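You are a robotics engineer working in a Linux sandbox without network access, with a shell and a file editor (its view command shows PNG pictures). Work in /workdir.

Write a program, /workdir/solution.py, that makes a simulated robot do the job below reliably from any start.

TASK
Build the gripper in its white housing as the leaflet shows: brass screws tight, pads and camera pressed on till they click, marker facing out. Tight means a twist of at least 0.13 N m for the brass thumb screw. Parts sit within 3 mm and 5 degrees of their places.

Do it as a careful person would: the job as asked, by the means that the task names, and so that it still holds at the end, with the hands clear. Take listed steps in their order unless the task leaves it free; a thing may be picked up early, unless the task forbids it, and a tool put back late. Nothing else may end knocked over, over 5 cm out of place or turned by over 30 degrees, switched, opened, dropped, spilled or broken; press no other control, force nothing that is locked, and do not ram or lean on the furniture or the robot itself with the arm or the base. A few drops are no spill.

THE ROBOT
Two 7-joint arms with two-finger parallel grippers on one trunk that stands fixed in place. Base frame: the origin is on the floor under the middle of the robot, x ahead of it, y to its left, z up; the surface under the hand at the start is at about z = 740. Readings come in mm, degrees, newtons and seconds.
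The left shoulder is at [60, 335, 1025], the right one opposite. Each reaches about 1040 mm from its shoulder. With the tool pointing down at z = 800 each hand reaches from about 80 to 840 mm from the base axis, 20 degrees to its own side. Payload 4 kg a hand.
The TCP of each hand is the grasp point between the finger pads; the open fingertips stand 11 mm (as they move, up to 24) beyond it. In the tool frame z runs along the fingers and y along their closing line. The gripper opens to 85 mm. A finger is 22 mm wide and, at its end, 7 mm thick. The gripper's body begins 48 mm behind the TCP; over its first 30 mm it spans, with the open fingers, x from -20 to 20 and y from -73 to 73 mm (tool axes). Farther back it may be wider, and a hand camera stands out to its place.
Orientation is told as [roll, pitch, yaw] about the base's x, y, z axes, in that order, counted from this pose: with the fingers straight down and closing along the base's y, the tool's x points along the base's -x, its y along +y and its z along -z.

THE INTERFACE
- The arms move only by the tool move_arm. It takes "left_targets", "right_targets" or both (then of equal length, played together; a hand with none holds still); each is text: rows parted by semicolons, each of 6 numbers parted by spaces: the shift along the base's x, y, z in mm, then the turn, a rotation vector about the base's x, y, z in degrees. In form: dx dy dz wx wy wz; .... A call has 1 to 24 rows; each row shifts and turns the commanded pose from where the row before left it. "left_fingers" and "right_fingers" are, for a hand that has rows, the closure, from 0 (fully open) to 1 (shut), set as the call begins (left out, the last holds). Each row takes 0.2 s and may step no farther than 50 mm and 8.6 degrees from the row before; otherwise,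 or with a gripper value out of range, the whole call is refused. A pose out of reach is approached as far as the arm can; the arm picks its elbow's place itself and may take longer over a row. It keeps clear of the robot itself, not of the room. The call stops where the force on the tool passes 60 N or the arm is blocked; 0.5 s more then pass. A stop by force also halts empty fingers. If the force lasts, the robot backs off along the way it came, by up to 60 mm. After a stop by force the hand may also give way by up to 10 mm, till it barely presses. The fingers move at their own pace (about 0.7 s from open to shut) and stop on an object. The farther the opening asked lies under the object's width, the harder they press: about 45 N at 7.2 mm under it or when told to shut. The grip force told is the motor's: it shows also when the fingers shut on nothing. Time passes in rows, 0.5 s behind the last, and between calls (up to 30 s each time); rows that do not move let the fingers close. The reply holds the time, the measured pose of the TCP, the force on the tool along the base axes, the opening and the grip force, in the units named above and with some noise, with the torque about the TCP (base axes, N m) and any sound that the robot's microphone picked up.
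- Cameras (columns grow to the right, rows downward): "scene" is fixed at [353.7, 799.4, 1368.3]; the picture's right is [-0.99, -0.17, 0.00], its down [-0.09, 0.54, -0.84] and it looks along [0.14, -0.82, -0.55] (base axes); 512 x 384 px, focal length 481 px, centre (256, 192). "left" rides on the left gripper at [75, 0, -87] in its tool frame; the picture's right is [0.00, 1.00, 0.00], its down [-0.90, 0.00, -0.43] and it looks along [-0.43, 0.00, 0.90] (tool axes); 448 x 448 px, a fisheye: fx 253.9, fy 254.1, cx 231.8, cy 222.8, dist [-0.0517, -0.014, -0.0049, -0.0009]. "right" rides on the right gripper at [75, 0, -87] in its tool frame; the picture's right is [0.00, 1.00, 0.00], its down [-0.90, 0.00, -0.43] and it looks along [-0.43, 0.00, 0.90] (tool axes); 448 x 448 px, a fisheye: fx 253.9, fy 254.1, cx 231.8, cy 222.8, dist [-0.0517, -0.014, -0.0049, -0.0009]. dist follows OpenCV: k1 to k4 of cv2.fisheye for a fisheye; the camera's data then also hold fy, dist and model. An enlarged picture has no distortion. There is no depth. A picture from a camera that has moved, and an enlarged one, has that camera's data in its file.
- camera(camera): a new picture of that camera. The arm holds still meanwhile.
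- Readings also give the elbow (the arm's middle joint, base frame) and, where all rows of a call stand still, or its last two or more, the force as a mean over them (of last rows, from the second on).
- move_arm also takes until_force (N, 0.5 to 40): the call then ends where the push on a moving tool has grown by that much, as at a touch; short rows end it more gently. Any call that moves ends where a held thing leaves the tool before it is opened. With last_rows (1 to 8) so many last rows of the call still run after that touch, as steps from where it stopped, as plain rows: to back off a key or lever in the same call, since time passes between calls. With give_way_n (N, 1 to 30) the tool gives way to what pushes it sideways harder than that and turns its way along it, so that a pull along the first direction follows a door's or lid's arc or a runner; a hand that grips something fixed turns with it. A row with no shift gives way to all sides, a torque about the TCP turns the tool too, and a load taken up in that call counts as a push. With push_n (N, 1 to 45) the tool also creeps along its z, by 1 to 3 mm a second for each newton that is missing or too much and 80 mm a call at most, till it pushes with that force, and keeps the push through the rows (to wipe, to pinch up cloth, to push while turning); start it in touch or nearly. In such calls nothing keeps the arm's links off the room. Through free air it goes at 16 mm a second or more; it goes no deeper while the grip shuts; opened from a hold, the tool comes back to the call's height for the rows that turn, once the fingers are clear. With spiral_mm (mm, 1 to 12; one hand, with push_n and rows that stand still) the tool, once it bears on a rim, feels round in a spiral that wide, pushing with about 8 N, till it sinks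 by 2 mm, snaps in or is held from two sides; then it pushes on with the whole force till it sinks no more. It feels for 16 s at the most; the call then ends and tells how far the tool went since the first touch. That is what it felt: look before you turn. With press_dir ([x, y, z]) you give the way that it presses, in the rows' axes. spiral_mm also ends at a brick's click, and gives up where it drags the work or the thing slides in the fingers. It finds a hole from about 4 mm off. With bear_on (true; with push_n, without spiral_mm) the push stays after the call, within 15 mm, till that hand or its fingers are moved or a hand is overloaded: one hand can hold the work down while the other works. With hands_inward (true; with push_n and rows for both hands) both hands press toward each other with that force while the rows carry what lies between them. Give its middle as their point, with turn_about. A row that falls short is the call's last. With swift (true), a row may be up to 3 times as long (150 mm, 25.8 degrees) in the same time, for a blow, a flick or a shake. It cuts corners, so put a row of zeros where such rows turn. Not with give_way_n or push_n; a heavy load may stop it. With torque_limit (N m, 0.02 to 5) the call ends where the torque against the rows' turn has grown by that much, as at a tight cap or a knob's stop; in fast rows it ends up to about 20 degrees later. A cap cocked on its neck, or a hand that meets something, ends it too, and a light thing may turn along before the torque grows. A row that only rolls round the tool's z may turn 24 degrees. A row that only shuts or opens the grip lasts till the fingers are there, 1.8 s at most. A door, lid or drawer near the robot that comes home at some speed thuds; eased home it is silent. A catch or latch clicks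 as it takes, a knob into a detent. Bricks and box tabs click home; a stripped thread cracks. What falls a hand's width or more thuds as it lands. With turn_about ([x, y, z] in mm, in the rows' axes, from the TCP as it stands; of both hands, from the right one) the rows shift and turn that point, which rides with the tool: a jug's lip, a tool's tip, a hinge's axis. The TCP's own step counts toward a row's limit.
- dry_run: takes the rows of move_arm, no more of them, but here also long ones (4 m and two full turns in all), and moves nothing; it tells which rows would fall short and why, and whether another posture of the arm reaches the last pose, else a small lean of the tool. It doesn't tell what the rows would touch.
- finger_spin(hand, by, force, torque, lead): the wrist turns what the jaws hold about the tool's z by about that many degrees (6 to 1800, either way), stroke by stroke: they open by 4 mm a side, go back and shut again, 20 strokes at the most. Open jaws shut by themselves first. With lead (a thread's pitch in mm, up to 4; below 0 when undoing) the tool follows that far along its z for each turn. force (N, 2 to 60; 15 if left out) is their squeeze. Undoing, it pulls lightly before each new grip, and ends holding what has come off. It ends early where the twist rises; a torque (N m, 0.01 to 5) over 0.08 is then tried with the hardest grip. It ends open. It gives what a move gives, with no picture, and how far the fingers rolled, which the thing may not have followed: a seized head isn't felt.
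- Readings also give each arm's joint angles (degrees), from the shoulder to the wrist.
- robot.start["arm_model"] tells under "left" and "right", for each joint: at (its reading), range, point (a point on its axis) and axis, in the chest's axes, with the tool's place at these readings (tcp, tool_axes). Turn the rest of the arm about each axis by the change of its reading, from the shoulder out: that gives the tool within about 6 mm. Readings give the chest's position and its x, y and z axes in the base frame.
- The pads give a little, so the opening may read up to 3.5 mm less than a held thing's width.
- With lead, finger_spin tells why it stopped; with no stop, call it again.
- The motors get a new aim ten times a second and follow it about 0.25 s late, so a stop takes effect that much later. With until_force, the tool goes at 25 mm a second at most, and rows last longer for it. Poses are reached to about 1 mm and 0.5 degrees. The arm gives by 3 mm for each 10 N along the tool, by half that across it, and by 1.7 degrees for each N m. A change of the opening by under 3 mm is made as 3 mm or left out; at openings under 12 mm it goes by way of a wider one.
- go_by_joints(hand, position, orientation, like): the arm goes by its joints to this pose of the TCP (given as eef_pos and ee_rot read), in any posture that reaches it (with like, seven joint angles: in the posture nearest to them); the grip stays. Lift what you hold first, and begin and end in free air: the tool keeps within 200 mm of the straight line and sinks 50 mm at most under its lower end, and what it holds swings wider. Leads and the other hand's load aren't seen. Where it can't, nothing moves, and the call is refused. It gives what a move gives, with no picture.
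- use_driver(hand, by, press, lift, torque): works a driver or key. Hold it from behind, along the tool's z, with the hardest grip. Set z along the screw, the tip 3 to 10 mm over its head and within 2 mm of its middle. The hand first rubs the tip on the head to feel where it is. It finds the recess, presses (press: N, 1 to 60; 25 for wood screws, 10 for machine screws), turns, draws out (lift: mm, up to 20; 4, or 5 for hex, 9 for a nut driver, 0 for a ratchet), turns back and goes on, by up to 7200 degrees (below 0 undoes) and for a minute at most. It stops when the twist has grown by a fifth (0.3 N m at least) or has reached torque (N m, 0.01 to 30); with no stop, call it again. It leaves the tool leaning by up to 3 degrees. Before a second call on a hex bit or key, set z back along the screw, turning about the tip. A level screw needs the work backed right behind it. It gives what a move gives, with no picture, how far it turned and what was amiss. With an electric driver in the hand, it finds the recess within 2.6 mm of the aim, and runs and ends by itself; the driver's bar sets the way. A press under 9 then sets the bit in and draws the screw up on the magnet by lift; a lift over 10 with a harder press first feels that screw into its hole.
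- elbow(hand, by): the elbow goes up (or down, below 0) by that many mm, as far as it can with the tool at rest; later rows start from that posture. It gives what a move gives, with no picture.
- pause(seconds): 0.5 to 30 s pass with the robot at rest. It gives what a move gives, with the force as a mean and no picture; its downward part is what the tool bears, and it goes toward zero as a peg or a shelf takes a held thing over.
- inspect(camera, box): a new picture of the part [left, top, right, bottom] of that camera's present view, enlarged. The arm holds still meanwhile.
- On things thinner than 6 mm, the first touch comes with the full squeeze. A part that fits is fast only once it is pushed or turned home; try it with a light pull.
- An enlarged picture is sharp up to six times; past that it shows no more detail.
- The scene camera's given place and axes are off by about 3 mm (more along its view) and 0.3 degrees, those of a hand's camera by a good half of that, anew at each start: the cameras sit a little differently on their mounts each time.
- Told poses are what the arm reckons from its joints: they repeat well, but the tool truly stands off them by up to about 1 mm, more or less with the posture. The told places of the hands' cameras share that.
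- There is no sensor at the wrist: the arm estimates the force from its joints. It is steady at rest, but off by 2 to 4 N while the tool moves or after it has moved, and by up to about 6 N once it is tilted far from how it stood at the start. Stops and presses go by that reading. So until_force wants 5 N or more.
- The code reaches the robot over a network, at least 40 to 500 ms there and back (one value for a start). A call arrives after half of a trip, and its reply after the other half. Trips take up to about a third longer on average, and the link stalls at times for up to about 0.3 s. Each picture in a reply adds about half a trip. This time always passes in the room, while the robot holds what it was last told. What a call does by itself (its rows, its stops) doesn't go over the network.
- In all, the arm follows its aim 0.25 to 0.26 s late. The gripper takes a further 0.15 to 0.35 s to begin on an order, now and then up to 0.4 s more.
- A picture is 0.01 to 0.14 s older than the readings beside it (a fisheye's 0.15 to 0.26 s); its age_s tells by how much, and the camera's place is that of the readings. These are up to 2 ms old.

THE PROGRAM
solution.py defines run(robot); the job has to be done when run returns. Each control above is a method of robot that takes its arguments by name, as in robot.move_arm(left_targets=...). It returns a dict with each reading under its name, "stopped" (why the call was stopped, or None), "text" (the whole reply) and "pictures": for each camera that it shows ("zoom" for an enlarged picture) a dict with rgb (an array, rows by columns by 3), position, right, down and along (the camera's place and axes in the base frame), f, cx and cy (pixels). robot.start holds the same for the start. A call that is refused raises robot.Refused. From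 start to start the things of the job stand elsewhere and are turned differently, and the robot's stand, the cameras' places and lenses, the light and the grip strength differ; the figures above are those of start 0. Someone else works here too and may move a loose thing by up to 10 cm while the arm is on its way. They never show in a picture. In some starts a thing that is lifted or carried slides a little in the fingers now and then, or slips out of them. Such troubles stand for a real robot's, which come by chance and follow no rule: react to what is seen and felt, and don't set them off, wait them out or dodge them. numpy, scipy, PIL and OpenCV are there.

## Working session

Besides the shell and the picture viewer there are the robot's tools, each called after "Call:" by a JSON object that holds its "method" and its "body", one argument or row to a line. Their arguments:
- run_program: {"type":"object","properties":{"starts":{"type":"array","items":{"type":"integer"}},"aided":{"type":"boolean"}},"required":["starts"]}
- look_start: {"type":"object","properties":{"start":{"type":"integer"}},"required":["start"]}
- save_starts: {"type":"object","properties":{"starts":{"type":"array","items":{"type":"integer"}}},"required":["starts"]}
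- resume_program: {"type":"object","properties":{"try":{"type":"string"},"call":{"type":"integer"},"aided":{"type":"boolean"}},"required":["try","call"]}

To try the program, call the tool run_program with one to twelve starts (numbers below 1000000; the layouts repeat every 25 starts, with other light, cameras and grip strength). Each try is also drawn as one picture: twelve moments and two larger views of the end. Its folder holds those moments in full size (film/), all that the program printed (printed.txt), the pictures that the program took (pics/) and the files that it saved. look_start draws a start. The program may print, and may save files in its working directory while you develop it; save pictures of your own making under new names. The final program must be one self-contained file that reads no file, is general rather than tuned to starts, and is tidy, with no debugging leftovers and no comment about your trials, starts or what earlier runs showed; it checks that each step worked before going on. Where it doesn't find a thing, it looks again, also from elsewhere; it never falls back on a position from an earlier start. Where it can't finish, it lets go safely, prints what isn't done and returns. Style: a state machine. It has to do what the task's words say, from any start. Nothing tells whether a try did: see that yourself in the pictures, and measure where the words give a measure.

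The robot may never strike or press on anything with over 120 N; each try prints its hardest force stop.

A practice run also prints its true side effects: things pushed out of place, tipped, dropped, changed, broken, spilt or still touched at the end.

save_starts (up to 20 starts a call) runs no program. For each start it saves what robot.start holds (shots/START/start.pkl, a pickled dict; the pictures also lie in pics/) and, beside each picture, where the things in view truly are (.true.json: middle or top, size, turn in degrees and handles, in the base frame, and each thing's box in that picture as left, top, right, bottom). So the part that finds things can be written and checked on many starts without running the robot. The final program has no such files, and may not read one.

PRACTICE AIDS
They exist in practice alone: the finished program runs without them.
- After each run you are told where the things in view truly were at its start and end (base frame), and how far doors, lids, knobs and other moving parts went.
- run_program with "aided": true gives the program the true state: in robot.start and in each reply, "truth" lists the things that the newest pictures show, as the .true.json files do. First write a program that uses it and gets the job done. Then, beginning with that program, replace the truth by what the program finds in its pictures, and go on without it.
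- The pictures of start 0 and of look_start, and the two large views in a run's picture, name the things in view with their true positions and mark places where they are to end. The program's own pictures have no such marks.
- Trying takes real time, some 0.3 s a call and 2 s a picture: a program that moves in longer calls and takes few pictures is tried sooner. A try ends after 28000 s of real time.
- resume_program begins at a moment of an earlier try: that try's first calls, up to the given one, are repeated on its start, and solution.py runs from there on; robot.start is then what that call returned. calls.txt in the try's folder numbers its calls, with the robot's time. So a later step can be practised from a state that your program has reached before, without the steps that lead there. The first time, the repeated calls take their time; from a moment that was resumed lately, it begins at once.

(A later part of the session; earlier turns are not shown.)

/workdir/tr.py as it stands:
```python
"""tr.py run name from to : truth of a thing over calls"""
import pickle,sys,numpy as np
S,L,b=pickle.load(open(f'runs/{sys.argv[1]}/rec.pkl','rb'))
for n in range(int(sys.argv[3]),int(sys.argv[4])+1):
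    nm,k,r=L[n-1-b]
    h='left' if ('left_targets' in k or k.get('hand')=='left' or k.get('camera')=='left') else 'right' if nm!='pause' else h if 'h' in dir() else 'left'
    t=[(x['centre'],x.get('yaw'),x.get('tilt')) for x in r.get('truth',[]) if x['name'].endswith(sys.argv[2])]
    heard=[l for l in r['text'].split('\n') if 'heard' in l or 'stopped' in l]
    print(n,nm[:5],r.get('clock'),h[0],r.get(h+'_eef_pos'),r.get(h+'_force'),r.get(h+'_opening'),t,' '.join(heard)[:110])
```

```bash
cd /workdir && awk -F'[][()]' '$2>=150 && $2<=215' runs/023_start4/log.txt | cut -c1-220; python3 tr.py 023_start4 jaw 165 200
```

```text
(151) seated 0.93 0.75 189 [ 0.04 -0.14  0.64]
(151) plan jaw left 3.53 -0.0 [  0.   36.  -10.5] 0.0 lean 10.5
(155) close look 1.13 0.95 130 1.0 [-0.12  0.25 -0.05]
(158) last look 0.98 0.93 139 0.85 [ 0.02 -0.03 -0.08]
(162) gripped 8.2 26.7 0.95 94 [ 0.   -0.06  0.02 -0.17  0.16 -0.1 ]
(167) in hand 0.84 93 [ 0.1 -0. ] free 0.97 [-0.58  0.    0.36  0.07  0.1  -0.36]
(168) anchor 0.65 99 [-0.13 -0.08  0.04]
(170) lowered [ 0.43 -0.97  9.32  0.02 -0.01 -0.07] [-1.1 -0.1  2.2]
   [171] move_a {'push_n': 10, 'press_dir': [0, 0, -1], 'spiral_mm': 3} [661.9, -88.6, 875.0] [-1.1, 0.2, 2.2] 8.2 the left tool went since the first touch: [-1.2, -3.6, -9.6] | stopped in row 4 (left hand): it sank and 
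(171) felt [ 1.7  -4.56 -0.18  0.02 -1.81 -0.17] [-1.1  0.2  2.2]
(177) seated 1.03 0.83 166 [-0.19 -4.49  0.28]
(177) !! the jaw sits badly
(177) plan jaw right 0.07 0.0 [  0.   36.  -10.5] 0.0 lean 0.0
(181) close look 0.94 0.86 176 0.86 [ 0.23 -0.17 -0.22]
(184) last look 1.04 0.88 160 1.0 [-0.1  -0.32  0.01]
(188) gripped 8.2 27.3 0.93 101 [ 0.13 -0.46 -0.06 -0.08 -0.14 -0.05]
(192) in hand 0.9 109 [-0.18 -0.12] free 0.89 [-0.42  0.    0.56 -0.01  0.   -0.07]
(193) anchor 0.66 115 [ 0.01 -0.18  0.1 ]
(196) lowered [ 0.17 -0.14 -0.3   0.02  0.05 -0.17] [-1.4 -0.2  4.3]
(202) seated 0.95 0.89 171 [ 0.4  -0.18 -0.08]
(202) plan cover right 0.8 -0.0 [0. 0. 0.] 180.0 lean 0.0
(205) close look 0.97 0.93 243 0.96 [-0.    0.16 -0.04]
(208) last look 0.98 0.95 227 0.94 [0.11 0.03 0.  ]
(212) gripped 58.1 26.7 0.94 191 [-0.49  0.17 -0.07  0.07  0.06  0.08]
165 move_ 304.8 l [662.3, -85.2, 903.8] [-0.6, -0.6, 1.0] 8.2 [([657.0, -112.0, 870.0], 90.0, 0), ([674.0, -128.0, 841.0], -90.0, 0)] 
166 pause 306.0 l [662.3, -85.0, 903.5] [-0.6, -0.7, 1.2] 8.2 [([657.0, -112.0, 869.0], 90.0, 0), ([674.0, -128.0, 841.0], -90.0, 0)] 
167 inspe None l None None None [([657.0, -112.0, 869.0], 90.0, 0), ([674.0, -128.0, 841.0], -90.0, 0)] 
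168 inspe None l None None None [([657.0, -112.0, 869.0], 90.0, 0), ([674.0, -128.0, 841.0], -90.0, 0)] 
169 move_ 308.4 l [662.3, -84.7, 888.4] [-0.7, -0.2, 1.5] 8.2 [([657.0, -112.0, 854.0], 90.0, 0), ([674.0, -128.0, 841.0], -90.0, 0)] 
170 move_ 310.5 l [662.7, -85.0, 884.6] [-1.1, -0.1, 2.2] 8.2 [([657.0, -112.0, 851.0], 90.0, 0), ([674.0, -128.0, 841.0], -90.0, 0)] stopped in row 7 (left hand): the force on the tool changed by as much as was asked; the commanded pose now li
171 move_ 317.6 l [661.9, -88.6, 875.0] [-1.1, 0.2, 2.2] 8.2 [([657.0, -115.0, 841.0], 90.0, 0), ([674.0, -129.0, 841.0], -90.0, 0)] stopped in row 4 (left hand): it sank and bears again, or is held from two sides; the commanded pose is now th
172 move_ 319.2 l [662.0, -88.6, 875.0] [-1.1, 0.0, 1.6] 14.8 [([657.0, -115.0, 841.0], 90.0, 0), ([674.0, -129.0, 841.0], -90.0, 0)] 
173 pause 320.5 l [662.0, -88.6, 875.0] [-1.2, 0.0, 1.6] 14.8 [([657.0, -115.0, 841.0], 90.0, 0), ([674.0, -129.0, 841.0], -90.0, 0)] 
174 move_ 322.3 l [662.1, -88.3, 909.4] [-1.4, 1.1, -1.5] 14.8 [([657.0, -115.0, 841.0], 90.0, 0), ([674.0, -129.0, 841.0], -90.0, 0)] 
175 move_ 323.3 l [637.3, -83.8, 919.6] [-0.5, 0.8, 1.2] 14.8 [([657.0, -115.0, 841.0], 90.0, 0), ([674.0, -129.0, 841.0], -90.0, 0)] 
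176 pause 324.5 l [637.5, -83.8, 920.1] [-1.1, 0.7, 1.8] 14.8 [([657.0, -115.0, 841.0], 90.0, 0), ([674.0, -129.0, 841.0], -90.0, 0)] 
177 inspe None l None None None [([657.0, -115.0, 841.0], 90.0, 0), ([674.0, -129.0, 841.0], -90.0, 0)] 
178 move_ 330.1 l [379.4, 470.7, 1059.7] [0.0, -0.3, 2.6] 14.8 [([657.0, -115.0, 841.0], 90.0, 0), ([674.0, -129.0, 841.0], -90.0, 0)] 
179 move_ 334.7 r [630.5, -88.0, 923.8] [-2.0, -1.2, 0.1] 18.7 [([657.0, -115.0, 841.0], 90.0, 0), ([674.0, -129.0, 841.0], -90.0, 0)] 
180 pause 336.0 r [630.6, -88.2, 924.1] [-1.7, -1.4, 0.4] 18.7 [([657.0, -115.0, 841.0], 90.0, 0), ([674.0, -129.0, 841.0], -90.0, 0)] 
181 inspe None r None None None [([657.0, -115.0, 841.0], 90.0, 0), ([674.0, -129.0, 841.0], -90.0, 0)] 
182 move_ 338.2 r [664.6, -89.3, 903.7] [0.7, 0.0, 1.4] 14.8 [([657.0, -115.0, 841.0], 90.0, 0), ([674.0, -129.0, 841.0], -90.0, 0)] 
183 pause 339.4 r [664.8, -89.3, 904.1] [0.6, 0.0, 1.5] 14.8 [([657.0, -115.0, 841.0], 90.0, 0), ([674.0, -129.0, 841.0], -90.0, 0)] 
184 inspe None r None None None [([657.0, -115.0, 841.0], 90.0, 0), ([674.0, -129.0, 841.0], -90.0, 0)] 
185 move_ 342.2 r [665.1, -88.8, 873.1] [-1.5, 0.2, 2.7] 14.8 [([657.0, -115.0, 841.0], 90.0, 0), ([674.0, -129.0, 841.0], -90.0, 0)] 
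186 move_ 343.6 r [665.0, -88.9, 873.2] [-0.7, -1.4, 1.0] 8.2 [([657.0, -116.0, 841.0], 90.0, 0), ([674.0, -129.0, 841.0], -90.0, 0)] 
187 pause 344.8 r [665.0, -88.9, 873.2] [-0.6, -1.4, 1.1] 8.2 [([657.0, -116.0, 841.0], 90.0, 0), ([674.0, -129.0, 841.0], -90.0, 0)] 
188 inspe None r None None None [([657.0, -116.0, 841.0], 90.0, 0), ([674.0, -129.0, 841.0], -90.0, 0)] 
189 move_ 347.1 r [664.7, -89.2, 903.9] [-1.2, 0.4, -2.4] 8.2 [([657.0, -116.0, 872.0], 90.0, 0), ([674.0, -129.0, 841.0], -90.0, 0)] 
190 move_ 350.1 r [664.8, -84.3, 902.6] [-1.1, -0.2, -1.1] 8.2 [([657.0, -111.0, 870.0], 90.0, 0), ([674.0, -129.0, 841.0], -90.0, 0)] 
191 pause 351.4 r [664.9, -84.5, 902.3] [-1.2, -0.2, -1.7] 8.2 [([657.0, -111.0, 870.0], 90.0, 0), ([674.0, -129.0, 841.0], -90.0, 0)] 
192 inspe None r None None None [([656.0, -111.0, 870.0], 90.0, 0), ([674.0, -129.0, 841.0], -90.0, 0)] 
193 inspe None r None None None [([657.0, -111.0, 870.0], 90.0, 0), ([674.0, -129.0, 841.0], -90.0, 0)] 
194 move_ 353.7 r [665.0, -84.4, 886.6] [-0.8, -0.3, 1.8] 8.2 [([657.0, -111.0, 855.0], 90.0, 0), ([674.0, -129.0, 841.0], -90.0, 0)] 
195 move_ 356.2 r [665.1, -84.3, 873.0] [-1.9, -0.3, 5.0] 8.2 [([657.0, -111.0, 841.0], 90.0, 0), ([674.0, -129.0, 841.0], -90.0, 0)] 
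196 move_ 357.2 r [665.2, -84.2, 873.1] [-1.4, -0.2, 4.3] 8.2 [([657.0, -111.0, 841.0], 90.0, 0), ([674.0, -129.0, 841.0], -90.0, 0)] 
197 move_ 358.5 r [665.4, -84.0, 872.3] [-0.3, 0.9, 1.7] 14.8 [([657.0, -111.0, 841.0], 90.0, 0), ([674.0, -129.0, 841.0], -90.0, 0)] 
198 pause 359.8 r [665.5, -84.0, 872.5] [-0.3, 0.8, 1.7] 14.8 [([657.0, -111.0, 841.0], 90.0, 0), ([674.0, -129.0, 841.0], -90.0, 0)] 
199 move_ 361.6 r [664.7, -84.1, 907.6] [-1.3, -1.5, -1.0] 14.8 [([657.0, -111.0, 841.0], 90.0, 0), ([674.0, -129.0, 841.0], -90.0, 0)] 
200 move_ 362.5 r [639.6, -84.1, 916.9] [1.7, 0.2, 0.0] 14.8 [([657.0, -111.0, 841.0], 90.0, 0), ([674.0, -129.0, 841.0], -90.0, 0)] 
```

```bash
cd /workdir && awk -F'[][()]' '$2>=180 && $2<=500' runs/023_start7/log.txt | cut -c1-220; python3 tr.py 023_start7 cover 190 220
```

```text
(183) close look 0.96 0.96 243 0.94 [-0.57 -0.33  0.03]
(186) last look 0.97 0.96 227 0.94 [-0.11  0.05 -0.01]
(190) gripped 58.1 29.2 0.9 193 [ 0.16  0.02  0.11  0.03  0.04 -0.01]
(194) in hand 0.89 193 [0.07 0.  ] free 0.89 [ 0.08 -0.04 -0.1   0.01  0.09  0.01]
(195) anchor 0.46 26 [-0.3  -0.43  0.12]
(197) lowered [ 0.67  0.53  9.98  0.17  0.13 -0.11] [-0.1  0.2  2.2]
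   [198] move_a {'push_n': 10, 'press_dir': [0, 0, -1], 'spiral_mm': 3} [614.4, -19.1, 843.2] [1.5, -1.8, 2.1] 58.1 the right tool went since the first touch: [-2.4, 0.9, -5.7] | stopped in row 4 (right hand): it sank an
(198) felt [-1.71  0.99  4.28 -0.23 -0.27 -0.21] [ 1.5 -1.8  2.1]
(198) !! the cover does not go in
(203) in hand 0.91 193 [ 0.18 -0.03] free 0.9 [ 0.01 -0.02 -0.21  0.06  0.37  0.04]
(204) anchor 0.48 25 [0.2  0.07 0.42]
(206) lowered [ 0.36  0.71 10.06  0.12 -0.17  0.16] [ 0.1 -1.2  2.3]
   [207] move_a {'push_n': 10, 'press_dir': [0, 0, -1], 'spiral_mm': 3} [614.4, -18.3, 843.1] [-0.6, 0.5, 3.2] 58.1 the right tool went since the first touch: [-2.1, 1.0, -5.7] | stopped in row 4 (right hand): it sank an
(207) felt [-1.55  1.73  4.36 -0.38 -0.76 -0.14] [-0.6  0.5  3.2]
(207) !! the cover does not go in
(212) in hand 0.84 193 [ 0.13 -0.02] free 0.89 [ 0.01 -0.02 -0.16 -0.02  0.71  0.01]
(213) anchor 0.23 13 [-0.63 -0.2   0.54]
(215) lowered [ 0.53  0.38 10.19  0.08 -0.36 -0.16] [-0.9  0.7  1.7]
   [216] move_a {'push_n': 10, 'press_dir': [0, 0, -1], 'spiral_mm': 3} [615.5, -20.8, 838.4] [0.6, -0.2, 3.2] 58.1 the right tool went since the first touch: [-1.6, -1.0, -10.4] | stopped in row 4 (right hand): it sank 
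(216) felt [-0.69 -0.76 -0.21 -0.32 -0.06  0.04] [ 0.6 -0.2  3.2]
(222) seated 0.97 0.86 197 [-0.64 -0.42 -0.01]
(222) plan screw right 0.09 -0.0 [  0. -72.  -1.] 60.0 lean 0.0
(225) close look 1.05 0.5 78 1.0 [-0.39 -0.25  9.89]
(228) last look 1.08 0.44 88 1.0 [ -0.74   0.13 -10.76]
(232) gripped 18.1 30.1 0.49 70 [-1.03 -0.01  0.19 -0.49 -0.24 -1.62]
(236) in hand 0.44 70 [-0.26 -0.  ] free 0.58 [ 2.63  0.23 -1.27 -0.63  4.07  0.1 ]
(237) anchor 0.54 68 [-0.2  -0.56 -0.04]
(239) lowered [-0.01 -0.43 -0.43  0.17  0.22 -0.1 ] [-1.1 -1.3  0.7]
(245) seated 1.04 0.4 82 [ 0.26 -0.46 10.91]
   [293] finger {'hand': 'right', 'by': 40, 'force': 60, 'torque': 0.14} [615.7, -92.9, 854.0] [-0.8, 0.3, -0.1] 26.7 fingers rolled: 2.0 | strokes: 2 | stopped: the twist at the wrist rose to the torque asked for
(293) strokes 18.1 18.1 18.1 17.6 17.6 17.6 18.1 18.1 18.1 18.1 18.1 18.1 17.6 17.6 18.1 18.1 18.1 18.1 18.1 18.1 18.1 17.6 [-0.03 -0.9  -0.9 ]
(298) anchor 0.69 68 [0.01 0.05 0.26]
(299) screw down 1.0 -4.51
(299) plan screw right 0.38 -0.0 [ 0. 72. -1.] 45.0 lean 0.0
(302) close look 1.07 0.62 81 1.0 [-0.19 -0.44  3.48]
(305) last look 1.06 0.45 88 1.0 [-1.14  0.18  4.24]
(309) gripped 18.1 29.2 0.36 70 [-0.95 -0.37  0.26  0.54  0.16  3.19]
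(314) in hand 0.51 70 [-0.12 -0.  ] free 0.57 [ 0.56  0.14 -1.07 -0.43 -1.47 -0.03]
(315) anchor 0.74 50 [-0.31  0.32  0.27]
(318) lowered [-0.19 -0.81 -0.37 -0.06  0.1  -0.06] [-3.8 -1.9  3.9]
(324) seated 1.03 0.43 82 [-0.18 -0.37  6.33]
   [372] finger {'hand': 'right', 'by': 40, 'force': 60, 'torque': 0.14} [616.0, 51.8, 855.1] [-0.3, 0.0, -1.1] 27.5 fingers rolled: 2.0 | strokes: 2 | stopped: the twist at the wrist rose to the torque asked for
(372) strokes 17.6 18.1 18.1 18.1 18.1 18.1 18.1 17.6 17.6 18.1 18.1 18.1 18.1 18.1 17.6 17.6 18.1 18.1 18.1 18.1 18.1 18.1 [-0.21 -0.19  0.08]
(377) anchor 0.82 73 [-0.72  0.11  0.12]
(378) screw down 1.06 -0.26
(378) !! the screw is not all the way down
(383) seated 1.05 0.56 79 [0.52 0.9  1.25]
   [431] finger {'hand': 'right', 'by': 40, 'force': 60, 'torque': 0.14} [615.7, 51.7, 854.5] [0.6, -0.1, 0.9] 27.5 fingers rolled: 2.0 | strokes: 2 | stopped: the twist at the wrist rose to the torque asked for
(431) strokes 18.1 18.1 18.1 18.1 18.1 18.1 17.6 17.6 17.6 17.6 17.6 17.6 17.6 17.6 18.1 18.1 18.1 18.1 18.1 18.1 18.1 18.1 [-0.51 -0.3  -0.52]
(436) anchor 0.84 73 [-0.76  0.19  0.08]
(437) screw down 1.06 -1.48
(437) !! the screw is not all the way down
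(442) seated 1.05 0.42 83 [ 0.8   0.98 -5.97]
   [490] finger {'hand': 'right', 'by': 40, 'force': 60, 'torque': 0.14} [616.2, 51.3, 855.1] [0.0, -0.5, 0.7] 27.5 fingers rolled: 1.0 | strokes: 2 | stopped: the twist at the wrist rose to the torque asked for
(490) strokes 18.1 18.1 18.1 18.1 18.1 18.1 18.1 18.1 18.1 18.1 18.1 18.1 18.1 18.1 18.1 18.1 18.1 18.1 18.1 18.1 18.1 18.1 [-0.   -0.69  0.08]
(495) anchor 0.78 74 [-0.65  0.04  0.08]
(496) screw down 1.08 -1.24
(496) !! the screw is not all the way down
190 inspe None r None None None [([680.0, -194.0, 754.0], -83.0, 0)] 
191 move_ 341.6 r [680.4, -195.2, 797.5] [-0.1, -0.9, -0.9] 58.1 [([680.0, -194.0, 780.0], -83.0, 0)] 
192 move_ 345.5 r [615.2, -20.6, 912.4] [-0.9, -0.7, -0.3] 58.1 [([615.0, -20.0, 894.0], -90.0, 0)] 
193 pause 346.7 r [615.4, -20.9, 912.7] [-0.9, -0.7, -0.4] 58.1 [([615.0, -20.0, 895.0], -90.0, 0)] 
194 inspe None r None None None [([615.0, -20.0, 895.0], -90.0, 0)] 
195 inspe None r None None None [([615.0, -20.0, 895.0], -90.0, 0)] 
196 move_ 349.2 r [615.8, -20.5, 897.2] [0.4, -0.3, 2.2] 58.1 [([615.0, -19.0, 879.0], -90.0, 0)] 
197 move_ 354.3 r [616.9, -19.7, 848.9] [-0.1, 0.2, 2.2] 58.1 [([616.0, -19.0, 831.0], -90.0, 0)] stopped in row 22 (right hand): the force on the tool changed by as much as was asked; the commanded pose now 
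198 move_ 359.4 r [614.4, -19.1, 843.2] [1.5, -1.8, 2.1] 58.1 [([614.0, -18.0, 826.0], -90.0, 0)] stopped in row 4 (right hand): it sank and bears again, or is held from two sides; the commanded pose is now t
199 pause 360.6 r [614.5, -19.1, 843.2] [1.3, -1.5, 1.6] 58.1 [([614.0, -18.0, 826.0], -90.0, 0)] 
200 move_ 363.1 r [614.1, -18.6, 913.2] [0.2, 0.6, -1.5] 58.1 [([613.0, -18.0, 896.0], -90.0, 0)] 
201 move_ 364.1 r [616.1, -19.7, 912.6] [-0.5, 0.2, -1.2] 58.1 [([615.0, -19.0, 895.0], -90.0, 0)] 
202 pause 365.3 r [616.0, -19.6, 912.7] [-0.6, 0.3, -1.2] 58.1 [([615.0, -19.0, 895.0], -90.0, 0)] 
203 inspe None r None None None [([615.0, -19.0, 895.0], -90.0, 0)] 
204 inspe None r None None None [([615.0, -19.0, 895.0], -90.0, 0)] 
205 move_ 367.8 r [616.2, -19.9, 897.5] [-0.2, -1.2, 1.1] 58.1 [([615.0, -19.0, 880.0], -90.0, 1)] 
206 move_ 372.9 r [616.5, -19.5, 848.8] [0.1, -1.2, 2.3] 58.1 [([616.0, -19.0, 831.0], -90.0, 0)] stopped in row 22 (right hand): the force on the tool changed by as much as was asked; the commanded pose now 
207 move_ 380.6 r [614.4, -18.3, 843.1] [-0.6, 0.5, 3.2] 58.1 [([614.0, -18.0, 826.0], -90.0, 1)] stopped in row 4 (right hand): it sank and bears again, or is held from two sides; the commanded pose is now t
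208 pause 381.8 r [614.4, -18.3, 843.1] [-0.3, -0.1, 3.2] 58.1 [([614.0, -18.0, 826.0], -90.0, 1)] 
209 move_ 384.3 r [614.5, -18.5, 912.9] [0.7, -1.0, -1.3] 58.1 [([614.0, -18.0, 895.0], -90.0, 1)] 
210 move_ 385.3 r [616.1, -20.3, 911.9] [-0.7, -0.6, 0.0] 58.1 [([615.0, -19.0, 894.0], -90.0, 1)] 
211 pause 386.5 r [616.2, -20.4, 912.4] [-0.7, -0.5, 0.1] 58.1 [([615.0, -19.0, 895.0], -90.0, 1)] 
212 inspe None r None None None [([615.0, -19.0, 895.0], -90.0, 1)] 
213 inspe None r None None None [([615.0, -19.0, 895.0], -90.0, 1)] 
214 move_ 389.1 r [616.4, -20.1, 896.9] [-1.4, -0.2, 1.3] 58.1 [([616.0, -19.0, 879.0], -90.0, 1)] 
215 move_ 394.2 r [616.6, -19.8, 848.8] [-0.9, 0.7, 1.7] 58.1 [([616.0, -19.0, 831.0], -90.0, 1)] stopped in row 22 (right hand): the force on the tool changed by as much as was asked; the commanded pose now 
216 move_ 399.0 r [615.5, -20.8, 838.4] [0.6, -0.2, 3.2] 58.1 [([615.0, -20.0, 821.0], -90.0, 0)] stopped in row 4 (right hand): it sank and bears again, or is held from two sides; the commanded pose is now t
217 move_ 400.3 r [615.4, -20.8, 838.3] [0.1, -0.1, 1.9] 65.6 [([615.0, -20.0, 821.0], -90.0, 0)] 
218 pause 401.6 r [615.5, -20.8, 838.4] [0.1, -0.1, 1.8] 65.6 [([615.0, -20.0, 821.0], -90.0, 0)] 
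219 move_ 402.9 r [615.2, -21.0, 855.3] [0.1, 0.4, -0.5] 65.6 [([615.0, -20.0, 821.0], -90.0, 0)] 
220 move_ 403.9 r [615.6, -45.0, 882.9] [0.4, 0.1, 1.2] 65.6 [([615.0, -20.0, 821.0], -90.0, 0)] 
```

```bash
cd /workdir && awk -F'[][()]' '($2>=385 && $2<=425) || $2>=525' runs/023_start5/log.txt | cut -c1-250; python3 tr.py 023_start5 plate 540 562; python3 tr.py 023_start5 pad 385 400
```

```text
   [388] move_a {'push_n': 20, 'press_dir': [0, 0, -1]} [615.5, 165.5, 902.2] [-6.9, 0.2, 18.5] 0.0 heard: snap
(388) pushed 20 True 0.28
(396) seated 1.04 0.84 74 [0.65 0.2  0.01]
(396) plan pad left 0.13 -0.0 [  0.  -36.   37.5] 180.0 lean 0.0
(399) close look 0.07 0.0 77 0.0 [-3.5 -6.   3. ]
(399) !! the pad is not where it was
(405) world cam 61,90 | mar -172,-31 missing ['pad']
(408) world cam 61,90 | mar -172,-31 missing ['pad']
(412) world cam 61,90 | mar -172,-31 missing ['pad']
(415) world cam 61,90 | mar -172,-31 missing ['pad']
(528) seated 0.86 0.61 140 [-0.45 -0.15 -0.19]
(528) plan marker plate left 0.44 -0.0 [-36.    0.  -34.5] 0.0 lean 0.0
(531) close look 1.12 1.0 88 0.8 [0.09 0.03 0.31]
(534) print -1.0 0.18202434
(537) last look 1.0 0.91 128 0.84 [-0.15 -0.14 -0.05]
(541) gripped 8.1 33.1 0.94 80 [-0.12 -0.25  0.49 -0.21  0.05 -0.13]
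(545) in hand 0.77 108 [0.12 0.07] free 0.73 [-0.49  0.09 -0.01 -0.1  -0.5  -0.19]
(546) anchor 0.7 47 [-0.29  0.83  0.09]
(548) lowered [ 0.3  -0.98  4.38 -0.26  0.21  0.04] [-1.2 -1.9 -0.5]
   [549] move_a {'push_n': 10, 'press_dir': [0, 0, -1], 'spiral_mm': 3} [580.4, 129.8, 859.3] [-1.7, 1.8, 7.3] 8.1 the left tool went since the first touch: [1.4, -0.6, -0.9]
(549) felt [ 1.53 -0.63  3.58  0.34  0.11  0.54] [-1.7  1.8  7.3]
(549) !! the marker plate does not go in
(551) made up [0.14 1.99 3.88 0.3  0.1  0.5 ]
(556) in hand 0.53 106 [-3.6  -0.02] free 0.59 [ 9.87  0.77 -3.49 -1.21  5.14  0.38]
(559) anchor 0.89 47 [-0.3   1.    0.22]
(561) lowered [ 0.89 -0.26 -0.01  0.11  0.09 -0.21] [0.7 1.2 0.6]
(567) seated 1.08 0.93 103 [-0.69  0.57 -0.09]
(570) print -1.0 0.17812258
[{'name': 'finger pad', 'centre': [615.0, 95.0, 867.0], 'size': [15.0, 23.0, 22.0], 'yaw': 89.0, 'tilt': 0, 'foot_top_z': [856.0, 878.0]}, {'name': 'finger pad', 'centre': [616.0, 166.0, 867.0], 'size': [15.0, 23.0, 22.0], 'yaw': 90.0, 'tilt': 0, 'fo
(575) !! real 958 s, cpu 72 s
540 pause 977.5 l [442.8, 99.3, 816.0] [-1.2, -0.6, -0.2] 8.1 [([443.0, 99.0, 774.0], -73.0, 0)] 
541 inspe None l None None None [([443.0, 99.0, 774.0], -73.0, 0)] 
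542 move_ 979.0 l [442.7, 99.0, 840.4] [0.1, 0.3, -2.5] 8.1 [([443.0, 99.0, 799.0], -73.0, 0)] 
543 move_ 981.8 l [578.8, 129.9, 907.9] [0.4, -0.2, -2.4] 8.1 [([579.0, 130.0, 866.0], -90.0, 0)] 
544 pause 982.9 l [578.7, 130.1, 908.2] [0.4, -0.6, -1.5] 8.1 [([579.0, 130.0, 867.0], -90.0, 0)] 
545 inspe None l None None None [([579.0, 130.0, 867.0], -90.0, 0)] 
546 inspe None l None None None [([579.0, 130.0, 867.0], -90.0, 0)] 
547 move_ 985.6 l [578.4, 130.4, 869.1] [-0.2, -0.5, -2.0] 8.1 [([578.0, 130.0, 823.0], -90.0, 0)] 
548 move_ 987.8 l [579.3, 130.2, 860.1] [-1.2, -1.9, -0.5] 8.1 [([579.0, 130.0, 814.0], -90.0, 0)] stopped in row 8 (left hand): the force on the tool changed by as much as was asked; the commanded pose now li
549 move_ 1005.0 l [580.4, 129.8, 859.3] [-1.7, 1.8, 7.3] 8.1 [([580.0, 130.0, 814.0], -90.0, 2)] 
550 pause 1006.1 l [580.4, 129.5, 859.3] [-1.4, 1.6, 6.9] 8.1 [([580.0, 129.0, 814.0], -90.0, 2)] 
551 move_ 1008.0 l [580.2, 127.5, 904.4] [-0.7, 0.2, -1.2] 8.1 [([580.0, 127.0, 859.0], -90.0, 2)] 
552 pause 1009.1 l [580.2, 127.6, 904.0] [-0.5, 0.2, -1.2] 8.1 [([580.0, 128.0, 859.0], -90.0, 1)] 
553 move_ 1009.9 l [579.9, 129.9, 908.2] [-1.0, -2.3, -0.7] 8.1 [([579.0, 130.0, 863.0], -90.0, 1)] 
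554 move_ 1010.7 l [578.7, 130.4, 908.4] [-0.8, 0.3, -0.9] 8.1 [([578.0, 130.0, 863.0], -90.0, 1)] 
555 pause 1011.8 l [578.7, 130.3, 908.1] [-0.7, 0.2, -0.8] 8.1 [([578.0, 130.0, 863.0], -90.0, 1)] 
556 inspe None l None None None [([578.0, 130.0, 863.0], -90.0, 1)] 
557 move_ 1012.9 l [578.5, 130.5, 911.9] [0.4, 0.7, -1.8] 8.1 [([578.0, 130.0, 867.0], -90.0, 1)] 
558 pause 1014.0 l [578.5, 130.6, 911.8] [0.3, 0.8, -1.7] 8.1 [([578.0, 130.0, 867.0], -90.0, 1)] 
559 inspe None l None None None [([578.0, 130.0, 867.0], -90.0, 1)] 
560 move_ 1017.1 l [578.5, 130.4, 873.8] [-1.6, -1.5, 0.1] 8.1 [([578.0, 130.0, 829.0], -90.0, 1)] 
561 move_ 1019.8 l [579.6, 130.5, 859.4] [0.7, 1.2, 0.6] 8.1 [([579.0, 130.0, 814.0], -90.0, 1)] stopped in row 9 (left hand): the force on the tool changed by as much as was asked; the commanded pose now li
562 move_ 1021.2 l [579.6, 130.5, 859.4] [0.7, 1.3, 0.0] 14.9 [([578.0, 130.0, 814.0], -90.0, 0)] 
385 pause 765.3 l [614.5, 166.0, 924.4] [-0.2, -0.3, -0.8] 0.0 [([549.0, 278.0, 751.0], 128.0, 0), ([616.0, 167.0, 868.0], 90.0, 0)] 
386 move_ 766.5 l [614.6, 165.7, 910.4] [-1.4, 0.6, 1.6] 0.0 [([549.0, 278.0, 751.0], 128.0, 0), ([616.0, 167.0, 868.0], 90.0, 0)] 
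387 move_ 769.0 l [615.2, 165.6, 903.5] [-0.8, -0.6, -0.6] 0.0 [([549.0, 278.0, 751.0], 128.0, 0), ([616.0, 167.0, 868.0], 90.0, 0)] stopped in row 7 (left hand): the force on the tool changed by as much as was asked; the commanded pose now li
388 move_ 770.4 l [615.5, 165.5, 902.2] [-6.9, 0.2, 18.5] 0.0 [([549.0, 278.0, 751.0], 128.0, 0), ([616.0, 166.0, 867.0], 90.0, 0)] heard: snap
389 move_ 771.8 l [615.2, 165.6, 902.4] [-3.1, -1.2, 8.9] 0.0 [([549.0, 278.0, 751.0], 128.0, 0), ([616.0, 167.0, 867.0], 90.0, 0)] 
390 move_ 772.7 l [615.0, 165.9, 902.4] [-1.4, -1.4, 3.2] 0.0 [([549.0, 278.0, 751.0], 128.0, 0), ([616.0, 167.0, 867.0], 90.0, 0)] 
391 move_ 773.7 l [614.9, 166.0, 904.0] [-1.2, -1.3, -1.3] 0.0 [([549.0, 278.0, 751.0], 128.0, 0), ([616.0, 166.0, 867.0], 90.0, 0)] 
392 pause 774.8 l [614.7, 166.1, 904.1] [-1.5, -2.0, -1.4] 0.0 [([549.0, 278.0, 751.0], 128.0, 0), ([616.0, 166.0, 867.0], 90.0, 0)] 
393 move_ 775.7 l [614.6, 165.6, 916.2] [0.8, -1.1, -1.1] 0.0 [([549.0, 278.0, 751.0], 128.0, 0), ([616.0, 166.0, 867.0], 90.0, 0)] 
394 move_ 776.5 l [588.9, 166.3, 932.4] [-1.2, -0.1, -0.7] 0.0 [([549.0, 278.0, 751.0], 128.0, 0), ([616.0, 166.0, 867.0], 90.0, 0)] 
395 pause 777.6 l [589.2, 166.1, 932.1] [-0.1, -0.3, -2.5] 0.0 [([549.0, 278.0, 751.0], 128.0, 0), ([616.0, 166.0, 867.0], 90.0, 0)] 
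396 inspe None l None None None [([549.0, 278.0, 751.0], 128.0, 0), ([616.0, 166.0, 867.0], 90.0, 0)] 
397 move_ 780.8 l [359.9, 8.0, 821.0] [-1.0, 0.1, -0.4] 26.0 [([549.0, 278.0, 751.0], 128.0, 0), ([616.0, 166.0, 867.0], 90.0, 0)] 
398 pause 781.9 l [360.0, 8.1, 821.4] [-0.2, -0.4, -0.8] 26.0 [([549.0, 278.0, 751.0], 128.0, 0), ([616.0, 166.0, 867.0], 90.0, 0)] 
399 inspe None l None None None [([549.0, 278.0, 751.0], 128.0, 0), ([616.0, 166.0, 867.0], 90.0, 0)] 
400 move_ 785.3 l [356.3, 41.2, 964.8] [0.7, -0.1, 0.2] 85.2 [([549.0, 278.0, 751.0], 128.0, 0), ([616.0, 166.0, 867.0], 90.0, 0)] 
```

```bash
cd /workdir && for s in 3 4 5 6 8; do echo == $s; grep -E 'plan|in hand|lowered|felt|pushed|screw down|print|made up' runs/023_start$s/log.txt | cut -c1-130 | sed -e 's/  */ /g' | awk '{printf "%s%s",(/plan/?"\n":" || "),$0}' | sed -e 's/([0-9]*) //g' -e 's/\[ /[/g' | cut -c1-420; echo; done | head -c 16000
```

```text
== 3

plan motor left 1.73 -0.0 [0. 0. -42.5] 0.0 lean 3.5 || in hand 0.67 89 [-0.44 -4.87] free 0.33 [13.68 0.45 -7.26 -0.43 9.42 -0.15] || lowered [0.42 0.02 -0.48 -0.02 0.13 -0.07] [0.1 1. 0.8]
plan pinion left 1.78 0.0 [0. 0. -10.5] 30.0 lean 7.0
plan pinion left 1.78 0.0 [0. 0. -10.5] 30.0 lean 7.0 || in hand 0.75 53 [0.01 -0.29] free 0.75 [-0.06 -0.03 -0.05 0.06 -0.26 0.43] || lowered [0.74 -0.78 -0.23 -0.08 -0.36 0.04] [0.6 -0.1 2.3]
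plan jaw left 2.7 0.0 [0. 36. -10.5] 0.0 lean 7.0 || in hand 0.93 101 [-0.2 -0.12] free 0.93 [-0.23 0.09 0.52 0.01 0.14 0.13] || lowered [0.2 0.34 -0.3 -0.11 -0.04 -0.35] [-1.7 1.4 1.8]
plan jaw left 4.2 -12.0 [0. -36. -10.5] 180.0 lean 10.5 || in hand 0.85 158 [-0.23 0.07] free 0.93 [0.23 0.02 0.58 0.07 0.71 -0.41] || lowered [0.16 0.35 -0.52 -0.04 -0.11 -0.02] [-1.5 -1.7 0.5]
plan cover right 0.88 0.0 [0. 0. 0.] 180.0 lean 0.0 || in hand 0.89 197 [0.05 0. ] free 0.9 [0.05 -0.01 -0.07 -0.12 0.07 -0. ] || lowered [0.15 0.14 0.3 -0.06 0.16 -0.04] [0.6 0. 1.3]
plan screw left 0.1 -0.0 [0. 72. -1.] -60.0 lean 0.0 || in hand 0.49 71 [0.01 0. ] free 0.6 [0.87 -0.1 -1.91 -0.03 -2.16 0. ] || lowered [-0.16 -0.02 -0.18 0.11 0.04 0.12] [-1.4 -0.8 2.8] || screw down 0.95 -6.1
plan screw left 0.76 -0.0 [0. -72. -1.] -45.0 lean 3.5 || in hand 0.43 65 [0.01 0. ] free 0.59 [0.71 -0.19 -1.02 0.95 -0.49 0.18] || lowered [0.67 -0.6 0.36 -0.33 -0.06 0.1 ] [1.1 -2.5 1.6] || screw down 0.99 -7.42
plan pad left 0.06 0.0 [0. 36. 37.5] 180.0 lean 0.0 || in hand 0.69 32 [-0.12 0.06] free 0.8 [-0.24 0.05 1.16 0.04 3.31 -0.01] || lowered [-0.08 0.45 0.42 0.07 -0.11 0.12] [-1.6 -1. 1.9] || pushed 20 True -0.13
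plan pad right 0.07 -0.0 [0. -36. 37.5] 0.0 lean 0.0 || in hand 0.64 28 [-0.05 0.05] free 0.89 [-0.18 -0.03 0.67 -0.01 1.96 -0.03] || lowered [0.16 0.46 0.76 0.15 -0.2 0.08] [1. 1. 1.7] || pushed 20 True 0.69
plan camera left 0.71 -0.0 [44. 0. -12.5] 180.0 lean 3.5 || in hand 0.65 127 [0.06 0.08] free 0.74 [0.02 0.01 0.22 -0.06 0.85 -0.16] || lowered [-0.22 -0.45 1.5 0.04 0.09 0.19] [0.2 -1.3 -0.7] || pushed 20 True 0.7
plan marker plate right 0.33 0.0 [-36. 0. -34.5] 0.0 lean 0.0 || print -1.0 0.1839884 || in hand 0.89 84 [0.13 0.11] free 0.93 [-0.77 -0.12 0.26 0.13 -0.5 -0.02] || lowered [0.38 0.21 0.3 0.01 -0.09 -0.06] [0.7 0.9 0.4] || print -1.0 0.17776021

== 4

plan motor right 0.95 -0.0 [0. 0. -42.5] 180.0 lean 0.0 || in hand 0.74 87 [-0.07 -0.13] free 0.83 [-0.61 0.02 0.1 0.04 -0.8 0.21] || lowered [-0.1 0.08 -1.31 -0.01 0.19 -0.22] [-1.5 -0.3 2.8]
plan pinion right 0.09 -0.0 [0. 0. -10.5] 0.0 lean 0.0 || in hand 0.79 53 [-0.05 1.02] free 0.72 [0.05 -0.05 -0.1 0.02 -0.17 -0.73] || lowered [0.35 -0.06 -0.7 -0.08 -0.15 0.23] [-2.1 0. 4.9]
plan jaw right 0.03 0.0 [0. -36. -10.5] 180.0 lean 0.0 || in hand 0.82 179 [0.03 -0.03] free 0.83 [0.51 0.14 0.41 -0.43 2.05 -0.19] || lowered [-0.18 0.16 -0.36 0.08 -0.03 0.19] [-1.2 -0.5 1.8]
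plan jaw left 3.53 -0.0 [0. 36. -10.5] 0.0 lean 10.5 || in hand 0.84 93 [0.1 -0. ] free 0.97 [-0.58 0. 0.36 0.07 0.1 -0.36] || lowered [0.43 -0.97 9.32 0.02 -0.01 -0.07] [-1.1 -0.1 2.2] || felt [1.7 -4.56 -0.18 0.02 -1.81 -0.17] [-1.1 0.2 2.2]
plan jaw right 0.07 0.0 [0. 36. -10.5] 0.0 lean 0.0 || in hand 0.9 109 [-0.18 -0.12] free 0.89 [-0.42 0. 0.56 -0.01 0. -0.07] || lowered [0.17 -0.14 -0.3 0.02 0.05 -0.17] [-1.4 -0.2 4.3]
plan cover right 0.8 -0.0 [0. 0. 0.] 180.0 lean 0.0 || in hand 0.84 191 [-0.05 -0.03] free 0.84 [0. -0.06 0.04 -0.1 0.02 0.05] || lowered [0.47 -0.09 0.06 0.1 0.13 0.14] [-2. -1.3 2.8]
plan screw right 0.1 -0.0 [0. 72. -1.] 60.0 lean 0.0 || in hand 0.42 78 [-0.13 0. ] free 0.64 [1.48 -0. -0.88 -0.45 1.7 0.02] || lowered [-0.4 -0.45 -0.81 0.08 -0.02 -0.07] [0.3 0.1 1.9] || screw down 1.02 -4.82
plan screw right 2.09 0.0 [0. -72. -1.] 0.0 lean 7.0 || in hand 0.4 62 [0.76 0. ] free 0.71 [0.26 0.01 -2.71 -0.26 -3.63 -0.11] || lowered [-0.12 -0.09 1.11 0.14 0.18 0.05] [1.4 -2.7 3.6] || screw down 0.99 -5.67
plan pad right 0.32 -0.0 [0. 36. 37.5] 180.0 lean 0.0 || in hand 0.41 39 [-0.15 0.04] free 0.85 [-1.17 0. 2.21 0.15 2. -0.38] || lowered [0.21 -0.05 -0.14 0. -0.03 0.13] [1.1 -1.3 3.2] || pushed 20 True 0.53
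plan pad right 2.47 0.0 [0. -36. 37.5] 0.0 lean 3.5 || in hand 0.49 39 [0. -0.05] free 0.9 [-1.41 -0. 2.87 0.04 1.61 0.03] || lowered [0.19 -0.03 0.83 0.09 0.12 0.17] [-0.6 -0.6 3.8] || pushed 20 True 0.11
plan camera left 1.14 -0.0 [-115. 25. -78.5] 150.0 lean 0.0 || in hand 0.82 126 [-0.03 0. ] free 0.82 [0.18 0.01 -0.1 -0.08 0.24 -0.05]
plan camera right 0.72 -0.0 [44. 0. -12.5] 180.0 lean 0.0 || in hand 0.58 128 [0.08 -0.02] free 0.77 [0.24 -0. -0.07 0.12 0.86 0.17] || lowered [-0.36 -0.33 1.42 -0.1 0.08 -0.15] [-1.2 1.2 2.8] || pushed 20 False 2.03 || pushed 28 True 1.03
plan marker plate right 1.04 0.0 [-36. 0. -34.5] 0.0 lean 0.0 || print -1.0 0.18085282 || in hand 0.68 104 [-0.04 0.16] free 0.79 [-0.47 -0.29 -0.98 0.18 -0.83 0.31] || lowered [-0.19 0.45 0.27 0.11 -0.21 0.16] [-0.9 0.5 3.7] || print -1.0 0.17778571

== 5

plan motor left 2.17 0.0 [0. 0. -42.5] 0.0 lean 3.5 || in hand 0.73 89 [-0.07 -0.14] free 0.74 [-0.08 0.03 0.53 0.04 0.49 -0.03] || lowered [0.39 -0.07 -0.75 -0.12 0.14 0.07] [-1.8 0.1 3. ]
plan pinion left 0.1 -0.0 [0. 0. -10.5] 30.0 lean 0.0 || in hand 0.94 63 [-0.01 0.04] free 0.94 [-0.53 0. 0.53 -0.04 -0.42 -0.04] || lowered [-0.03 -0.2 -0.12 -0.15 -0.01 0.07] [-0.9 0.7 2.2]
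plan jaw left 0.05 -0.0 [0. 36. -10.5] 0.0 lean 0.0 || in hand 0.92 112 [-0.06 -0.03] free 0.91 [-0.32 0.2 0.68 -0.23 0.14 0.01] || lowered [0.74 0.25 -0.22 0.07 0.02 -0.1 ] [0.5 -0.4 2.5]
plan jaw left 0.06 0.0 [0. -36. -10.5] 180.0 lean 0.0 || in hand 0.88 160 [-0.1 0.05] free 0.89 [-0. -0.11 0.62 0.06 0.45 -0.06] || lowered [-0.11 -0.23 0.01 -0.1 0.06 -0.03] [-1.7 -1. 0.6]
plan cover right 3.2 -0.0 [0. 0. 0.] 180.0 lean 7.0 || in hand 0.86 181 [0.09 0.02] free 0.86 [0. -0.04 -0.07 0.08 0.05 0.01] || lowered [0.35 0.68 0.56 0.05 0.11 0.25] [-1.7 0.2 1.1]
plan screw left 0.08 0.0 [0. -72. -1.] -15.0 lean 0.0 || in hand 0.37 68 [0.54 0. ] free 0.63 [2.62 -0.1 -2.39 0.38 3.32 -0.04] || lowered [-0.29 -0.41 -0.19 -0.02 0.02 -0.11] [-1.1 0.4 1.8] || screw down 1.05 -4.58
plan screw left 1.31 0.0 [0. 72. -1.] 15.0 lean 7.0 || in hand 0.58 64 [0.06 -0. ] free 0.76 [-0.81 -0.03 -1.05 0.24 -4.01 0.09] || lowered [-0.53 -0.1 1.4 -0.25 -0. -0.12] [0.5 -0.9 -1. ] || screw down 0.97 -5.98
plan pad left 1.93 -0.0 [0. 36. 37.5] 180.0 lean 0.0 || in hand 0.8 30 [-0.12 -0.01] free 0.9 [-0.23 0.16 1.14 0.01 3.23 0.02] || lowered [0.54 0.35 0.62 0.28 0.07 0.13] [-1.3 -2.2 -0.1] || pushed 20 True 0.28
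plan pad left 0.13 -0.0 [0. -36. 37.5] 180.0 lean 0.0
plan pad left 0.17 0.0 [0. -36. 37.5] 0.0 lean 0.0 || in hand 0.5 30 [0.16 -0.05] free 0.9 [-0.59 0.12 1.16 0.05 0.73 -0.23] || lowered [0.13 0.83 0.82 0.21 -0.11 -0.01] [-0.7 -2.9 -0.2] || pushed 20 True 0.01
plan camera left 1.05 0.0 [44. 0. -12.5] 0.0 lean 3.5 || in hand 0.74 128 [0.08 -0.08] free 0.71 [0.23 0.02 -0.26 0.12 0.35 0.19] || lowered [-0.32 -0.33 1.24 0.22 -0.17 0.28] [-0.2 0.9 1. ] || pushed 20 True 0.94
plan marker plate left 0.44 -0.0 [-36. 0. -34.5] 0.0 lean 0.0 || print -1.0 0.18202434 || in hand 0.77 108 [0.12 0.07] free 0.73 [-0.49 0.09 -0.01 -0.1 -0.5 -0.19] || lowered [0.3 -0.98 4.38 -0.26 0.21 0.04] [-1.2 -1.9 -0.5] || felt [1.53 -0.63 3.58 0.34 0.11 0.54] [-1.7 1.8 7.3] || made up [0.14 1.99 3.88 0.3 0.1 0.5 ] || in hand 0.53 106 [-3.6 -0.02] free 0.59 [9.87 0.77 -3.49 -1.21 5.14 0.38] || lowered [0.89 -0.2

== 6

plan motor right 0.84 -0.0 [0. 0. -42.5] 90.0 lean 0.0 || in hand 0.62 89 [-0.03 -0.06] free 0.84 [-0.84 0.17 0.22 -0.27 -1.12 0.02] || lowered [0.24 0.19 -0.71 -0.02 0.17 -0.27] [0.7 -0.7 2.9]
plan pinion right 0.09 -0.0 [0. 0. -10.5] 0.0 lean 0.0 || in hand 0.72 58 [0.02 0.46] free 0.71 [0.53 -0.04 -0.46 0.12 0.57 -0.54] || lowered [0.18 0.2 -0.63 0.01 -0.05 0.03] [-0.3 -0.8 1.8]
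plan jaw left 0.08 0.0 [0. -36. -10.5] 180.0 lean 0.0 || in hand 0.91 162 [-0.28 -0.01] free 0.9 [-0.06 0.03 0.65 0.02 0.43 -0.03] || lowered [-0.05 -0.45 8.71 0.39 -0.17 -0.09] [-0.2 -0.2 0.7] || felt [0.17 2.73 -0.5 0.29 0.23 0.11] [-0.1 -0.2 -0.3]
plan jaw left 1.26 0.0 [0. 36. -10.5] 0.0 lean 0.0 || in hand 0.65 120 [-8.14 -0.04] free 0.91 [2.58 0.11 3.62 -0.08 4.3 -0.04] || lowered [-0.32 -0.84 0.1 -0.15 0.14 0.26] [1.4 1.2 2.6]
plan cover right 0.73 -0.0 [0. 0. 0.] 180.0 lean 0.0 || in hand 0.84 193 [-0.05 0.01] free 0.85 [0.03 -0.04 0.03 -0.04 0.02 0. ] || lowered [0.11 -0.38 10.39 0.05 -0.27 0.04] [1. -0.6 1. ] || felt [0.56 0.79 0.29 -0.04 0.13 -0.06] [1.2 -0.5 0. ]
plan screw right 0.65 0.0 [0. -72. -1.] 45.0 lean 3.5 || in hand 0.6 62 [0.01 -0. ] free 0.55 [-1.24 -0.14 -0.5 0.51 -4.25 0.16] || lowered [0.12 0.32 0.75 -0.19 -0.14 0.29] [-0.2 -1. 2.6] || screw down 1.0 -4.03
plan screw right 2.62 0.0 [0. 72. -1.] 60.0 lean 10.5 || in hand 0.43 60 [0.11 0. ] free 0.58 [-0.02 -0.19 -1.97 0.65 -3.54 0.33] || lowered [-0.45 -0.28 0.46 0.09 -0.03 0.2 ] [-0.4 0. 1.2] || screw down 0.92 -5.14
plan pad right 0.25 -0.0 [0. -36. 37.5] 180.0 lean 0.0 || in hand 0.85 40 [0.05 -0.02] free 0.95 [-1.34 0.24 2.84 0.04 4.09 0.12] || lowered [0.2 0.59 14.65 -0.12 0.14 -0.03] [-0.6 0.4 1.2] || pushed on [0.02 -0. 0.85 -0.12 0.04 -0.03] [-0.7 -0.3 1.5] || pushed 20 True -0.11
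plan pad left 11.88 -12.0 [0. 36. 37.5] 180.0 lean 21.0 || in hand 0.83 36 [-0.32 0.06] free 0.83 [-0.22 0.03 0.35 0.03 -0.15 -0.18] || lowered [-0.3 -0.63 0.74 -0.19 0.21 0.27] [-1.6 -2.2 1.4] || pushed 20 True 0.25
plan camera left 0.15 0.0 [44. 0. -12.5] 0.0 lean 0.0 || in hand 0.76 127 [-0.04 0.08] free 0.79 [0.18 -0.02 -0.07 0. 0.33 -0.19] || lowered [-0.21 -0.3 2.8 -0.09 0.11 0.09] [-1.2 0.4 -0.8] || pushed 20 False 2.05 || pushed 28 True 1.25
plan marker plate left 0.43 -0.0 [-36. 0. -34.5] 0.0 lean 0.0 || print -1.0 0.18852013 || in hand 0.88 93 [0.01 -0.12] free 0.95 [-0.74 0.07 0.48 -0.07 -0.42 0.14] || lowered [-0.41 -0.35 0.24 -0.05 0.07 -0.17] [0.8 -3.1 0.8] || print -1.0 0.1824574

== 8

plan motor right 0.89 -0.0 [0. 0. -42.5] 180.0 lean 0.0 || in hand 0.83 86 [0.03 0.13] free 0.93 [0.16 -0.09 0.07 0.2 0.45 0.14] || lowered [-0.26 0.13 -0.87 0.08 -0.08 -0.01] [-0.4 -0.8 1.9]
plan pinion right 0.11 -0.0 [0. 0. -10.5] 30.0 lean 0.0 || in hand 0.91 54 [0.05 0.07] free 0.91 [0.09 -0. -0.18 0.04 -0.01 -0.07] || lowered [0.65 -0.15 -0.31 -0.16 0.19 0.15] [-0.6 -0.8 2.4]
plan jaw left 0.12 -0.0 [0. -36. -10.5] 180.0 lean 0.0 || in hand 0.73 158 [-0.18 -0.04] free 0.84 [-0.01 0.13 0.49 -0.17 0.47 -0.16] || lowered [0.05 0.71 -0.53 0.33 0.11 -0.06] [2. -1.1 5.7]
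plan jaw left 3.27 0.0 [0. 36. -10.5] 0.0 lean 10.5 || in hand 0.89 96 [-0.18 -0.09] free 0.92 [0.22 -0.2 -0.31 0.21 0.02 0.12] || lowered [0.54 -0.33 0.17 -0.25 -0.17 -0.07] [1.4 0. 1.7]
plan cover right 0.76 -0.0 [0. 0. 0.] 0.0 lean 0.0 || in hand 0.88 193 [0.03 -0.01] free 0.87 [0.03 0. -0.06 0.03 0.11 0.01] || lowered [0.44 -0.35 0.43 -0.01 0.06 0.01] [0.2 1. 0.6]
plan screw right 0.07 -0.0 [0. -72. -1.] 45.0 lean 0.0
plan screw right 0.07 -0.0 [0. -72. -1.] 75.0 lean 0.0 || in hand 0.43 68 [-0.11 0. ] free 0.58 [0.56 -0.13 -1.35 0.17 -2.09 0.01] || lowered [-0.96 -0.09 -1.17 0.27 -0.01 -0.02] [-3. -0.4 2.1] || screw down 1.01 -3.55
plan screw left 0.73 -0.0 [0. 72. -1.] -30.0 lean 3.5 || in hand 0.51 65 [-0.09 0. ] free 0.65 [0.4 -0.12 -2.09 0.53 -3.64 0.14] || lowered [-0.72 -0.2 -0.21 -0.17 0.26 -0.03] [-1.3 -0.1 3.7] || screw down 1.02 -5.55
plan pad right 0.07 -0.0 [0. -36. 37.5] 0.0 lean 0.0 || in hand 0.64 28 [-0.06 0.09] free 0.93 [-0.13 -0.02 0.94 0.02 3.34 -0.15] || lowered [0.51 0.2 0.74 -0.13 0.05 0.14] [0.7 0.7 2.5] || pushed 20 True 1.2
plan pad left 8.44 0.0 [0. 36. 37.5] 0.0 lean 3.5 || in hand 0.77 39 [-0.06 -0.04] free 0.97 [2.82 -0. -5.11 -0.08 -6.16 0.11] || lowered [-0.14 -0.44 0.63 0.09 -0.18 0.13] [0.6 -2.5 4. ] || pushed 20 True -0.28
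plan camera left 0.16 0.0 [44. 0. -12.5] 0.0 lean 0.0 || in hand 0.65 126 [0.13 0.01] free 0.78 [0.1 0.04 0.15 0.04 1.19 -0.02] || lowered [-0.26 0.08 1.95 0.35 0.12 -0.08] [0.7 -0.7 1.5] || pushed 20 False 1.4 || pushed 28 True 0.5
plan marker plate right 0.3 0.0 [-36. 0. -34.5] 0.0 lean 0.0 || print -1.0 0.19126104 || in hand 0.81 88 [0.05 0.09] free 0.86 [-0.84 -0.12 0.41 0.06 -0.51 0.05] || lowered [-0.5 0.31 0.06 0.13 -0.22 -0.1 ] [-0.8 -0.1 3.5] || print -1.0 0.19018428
```

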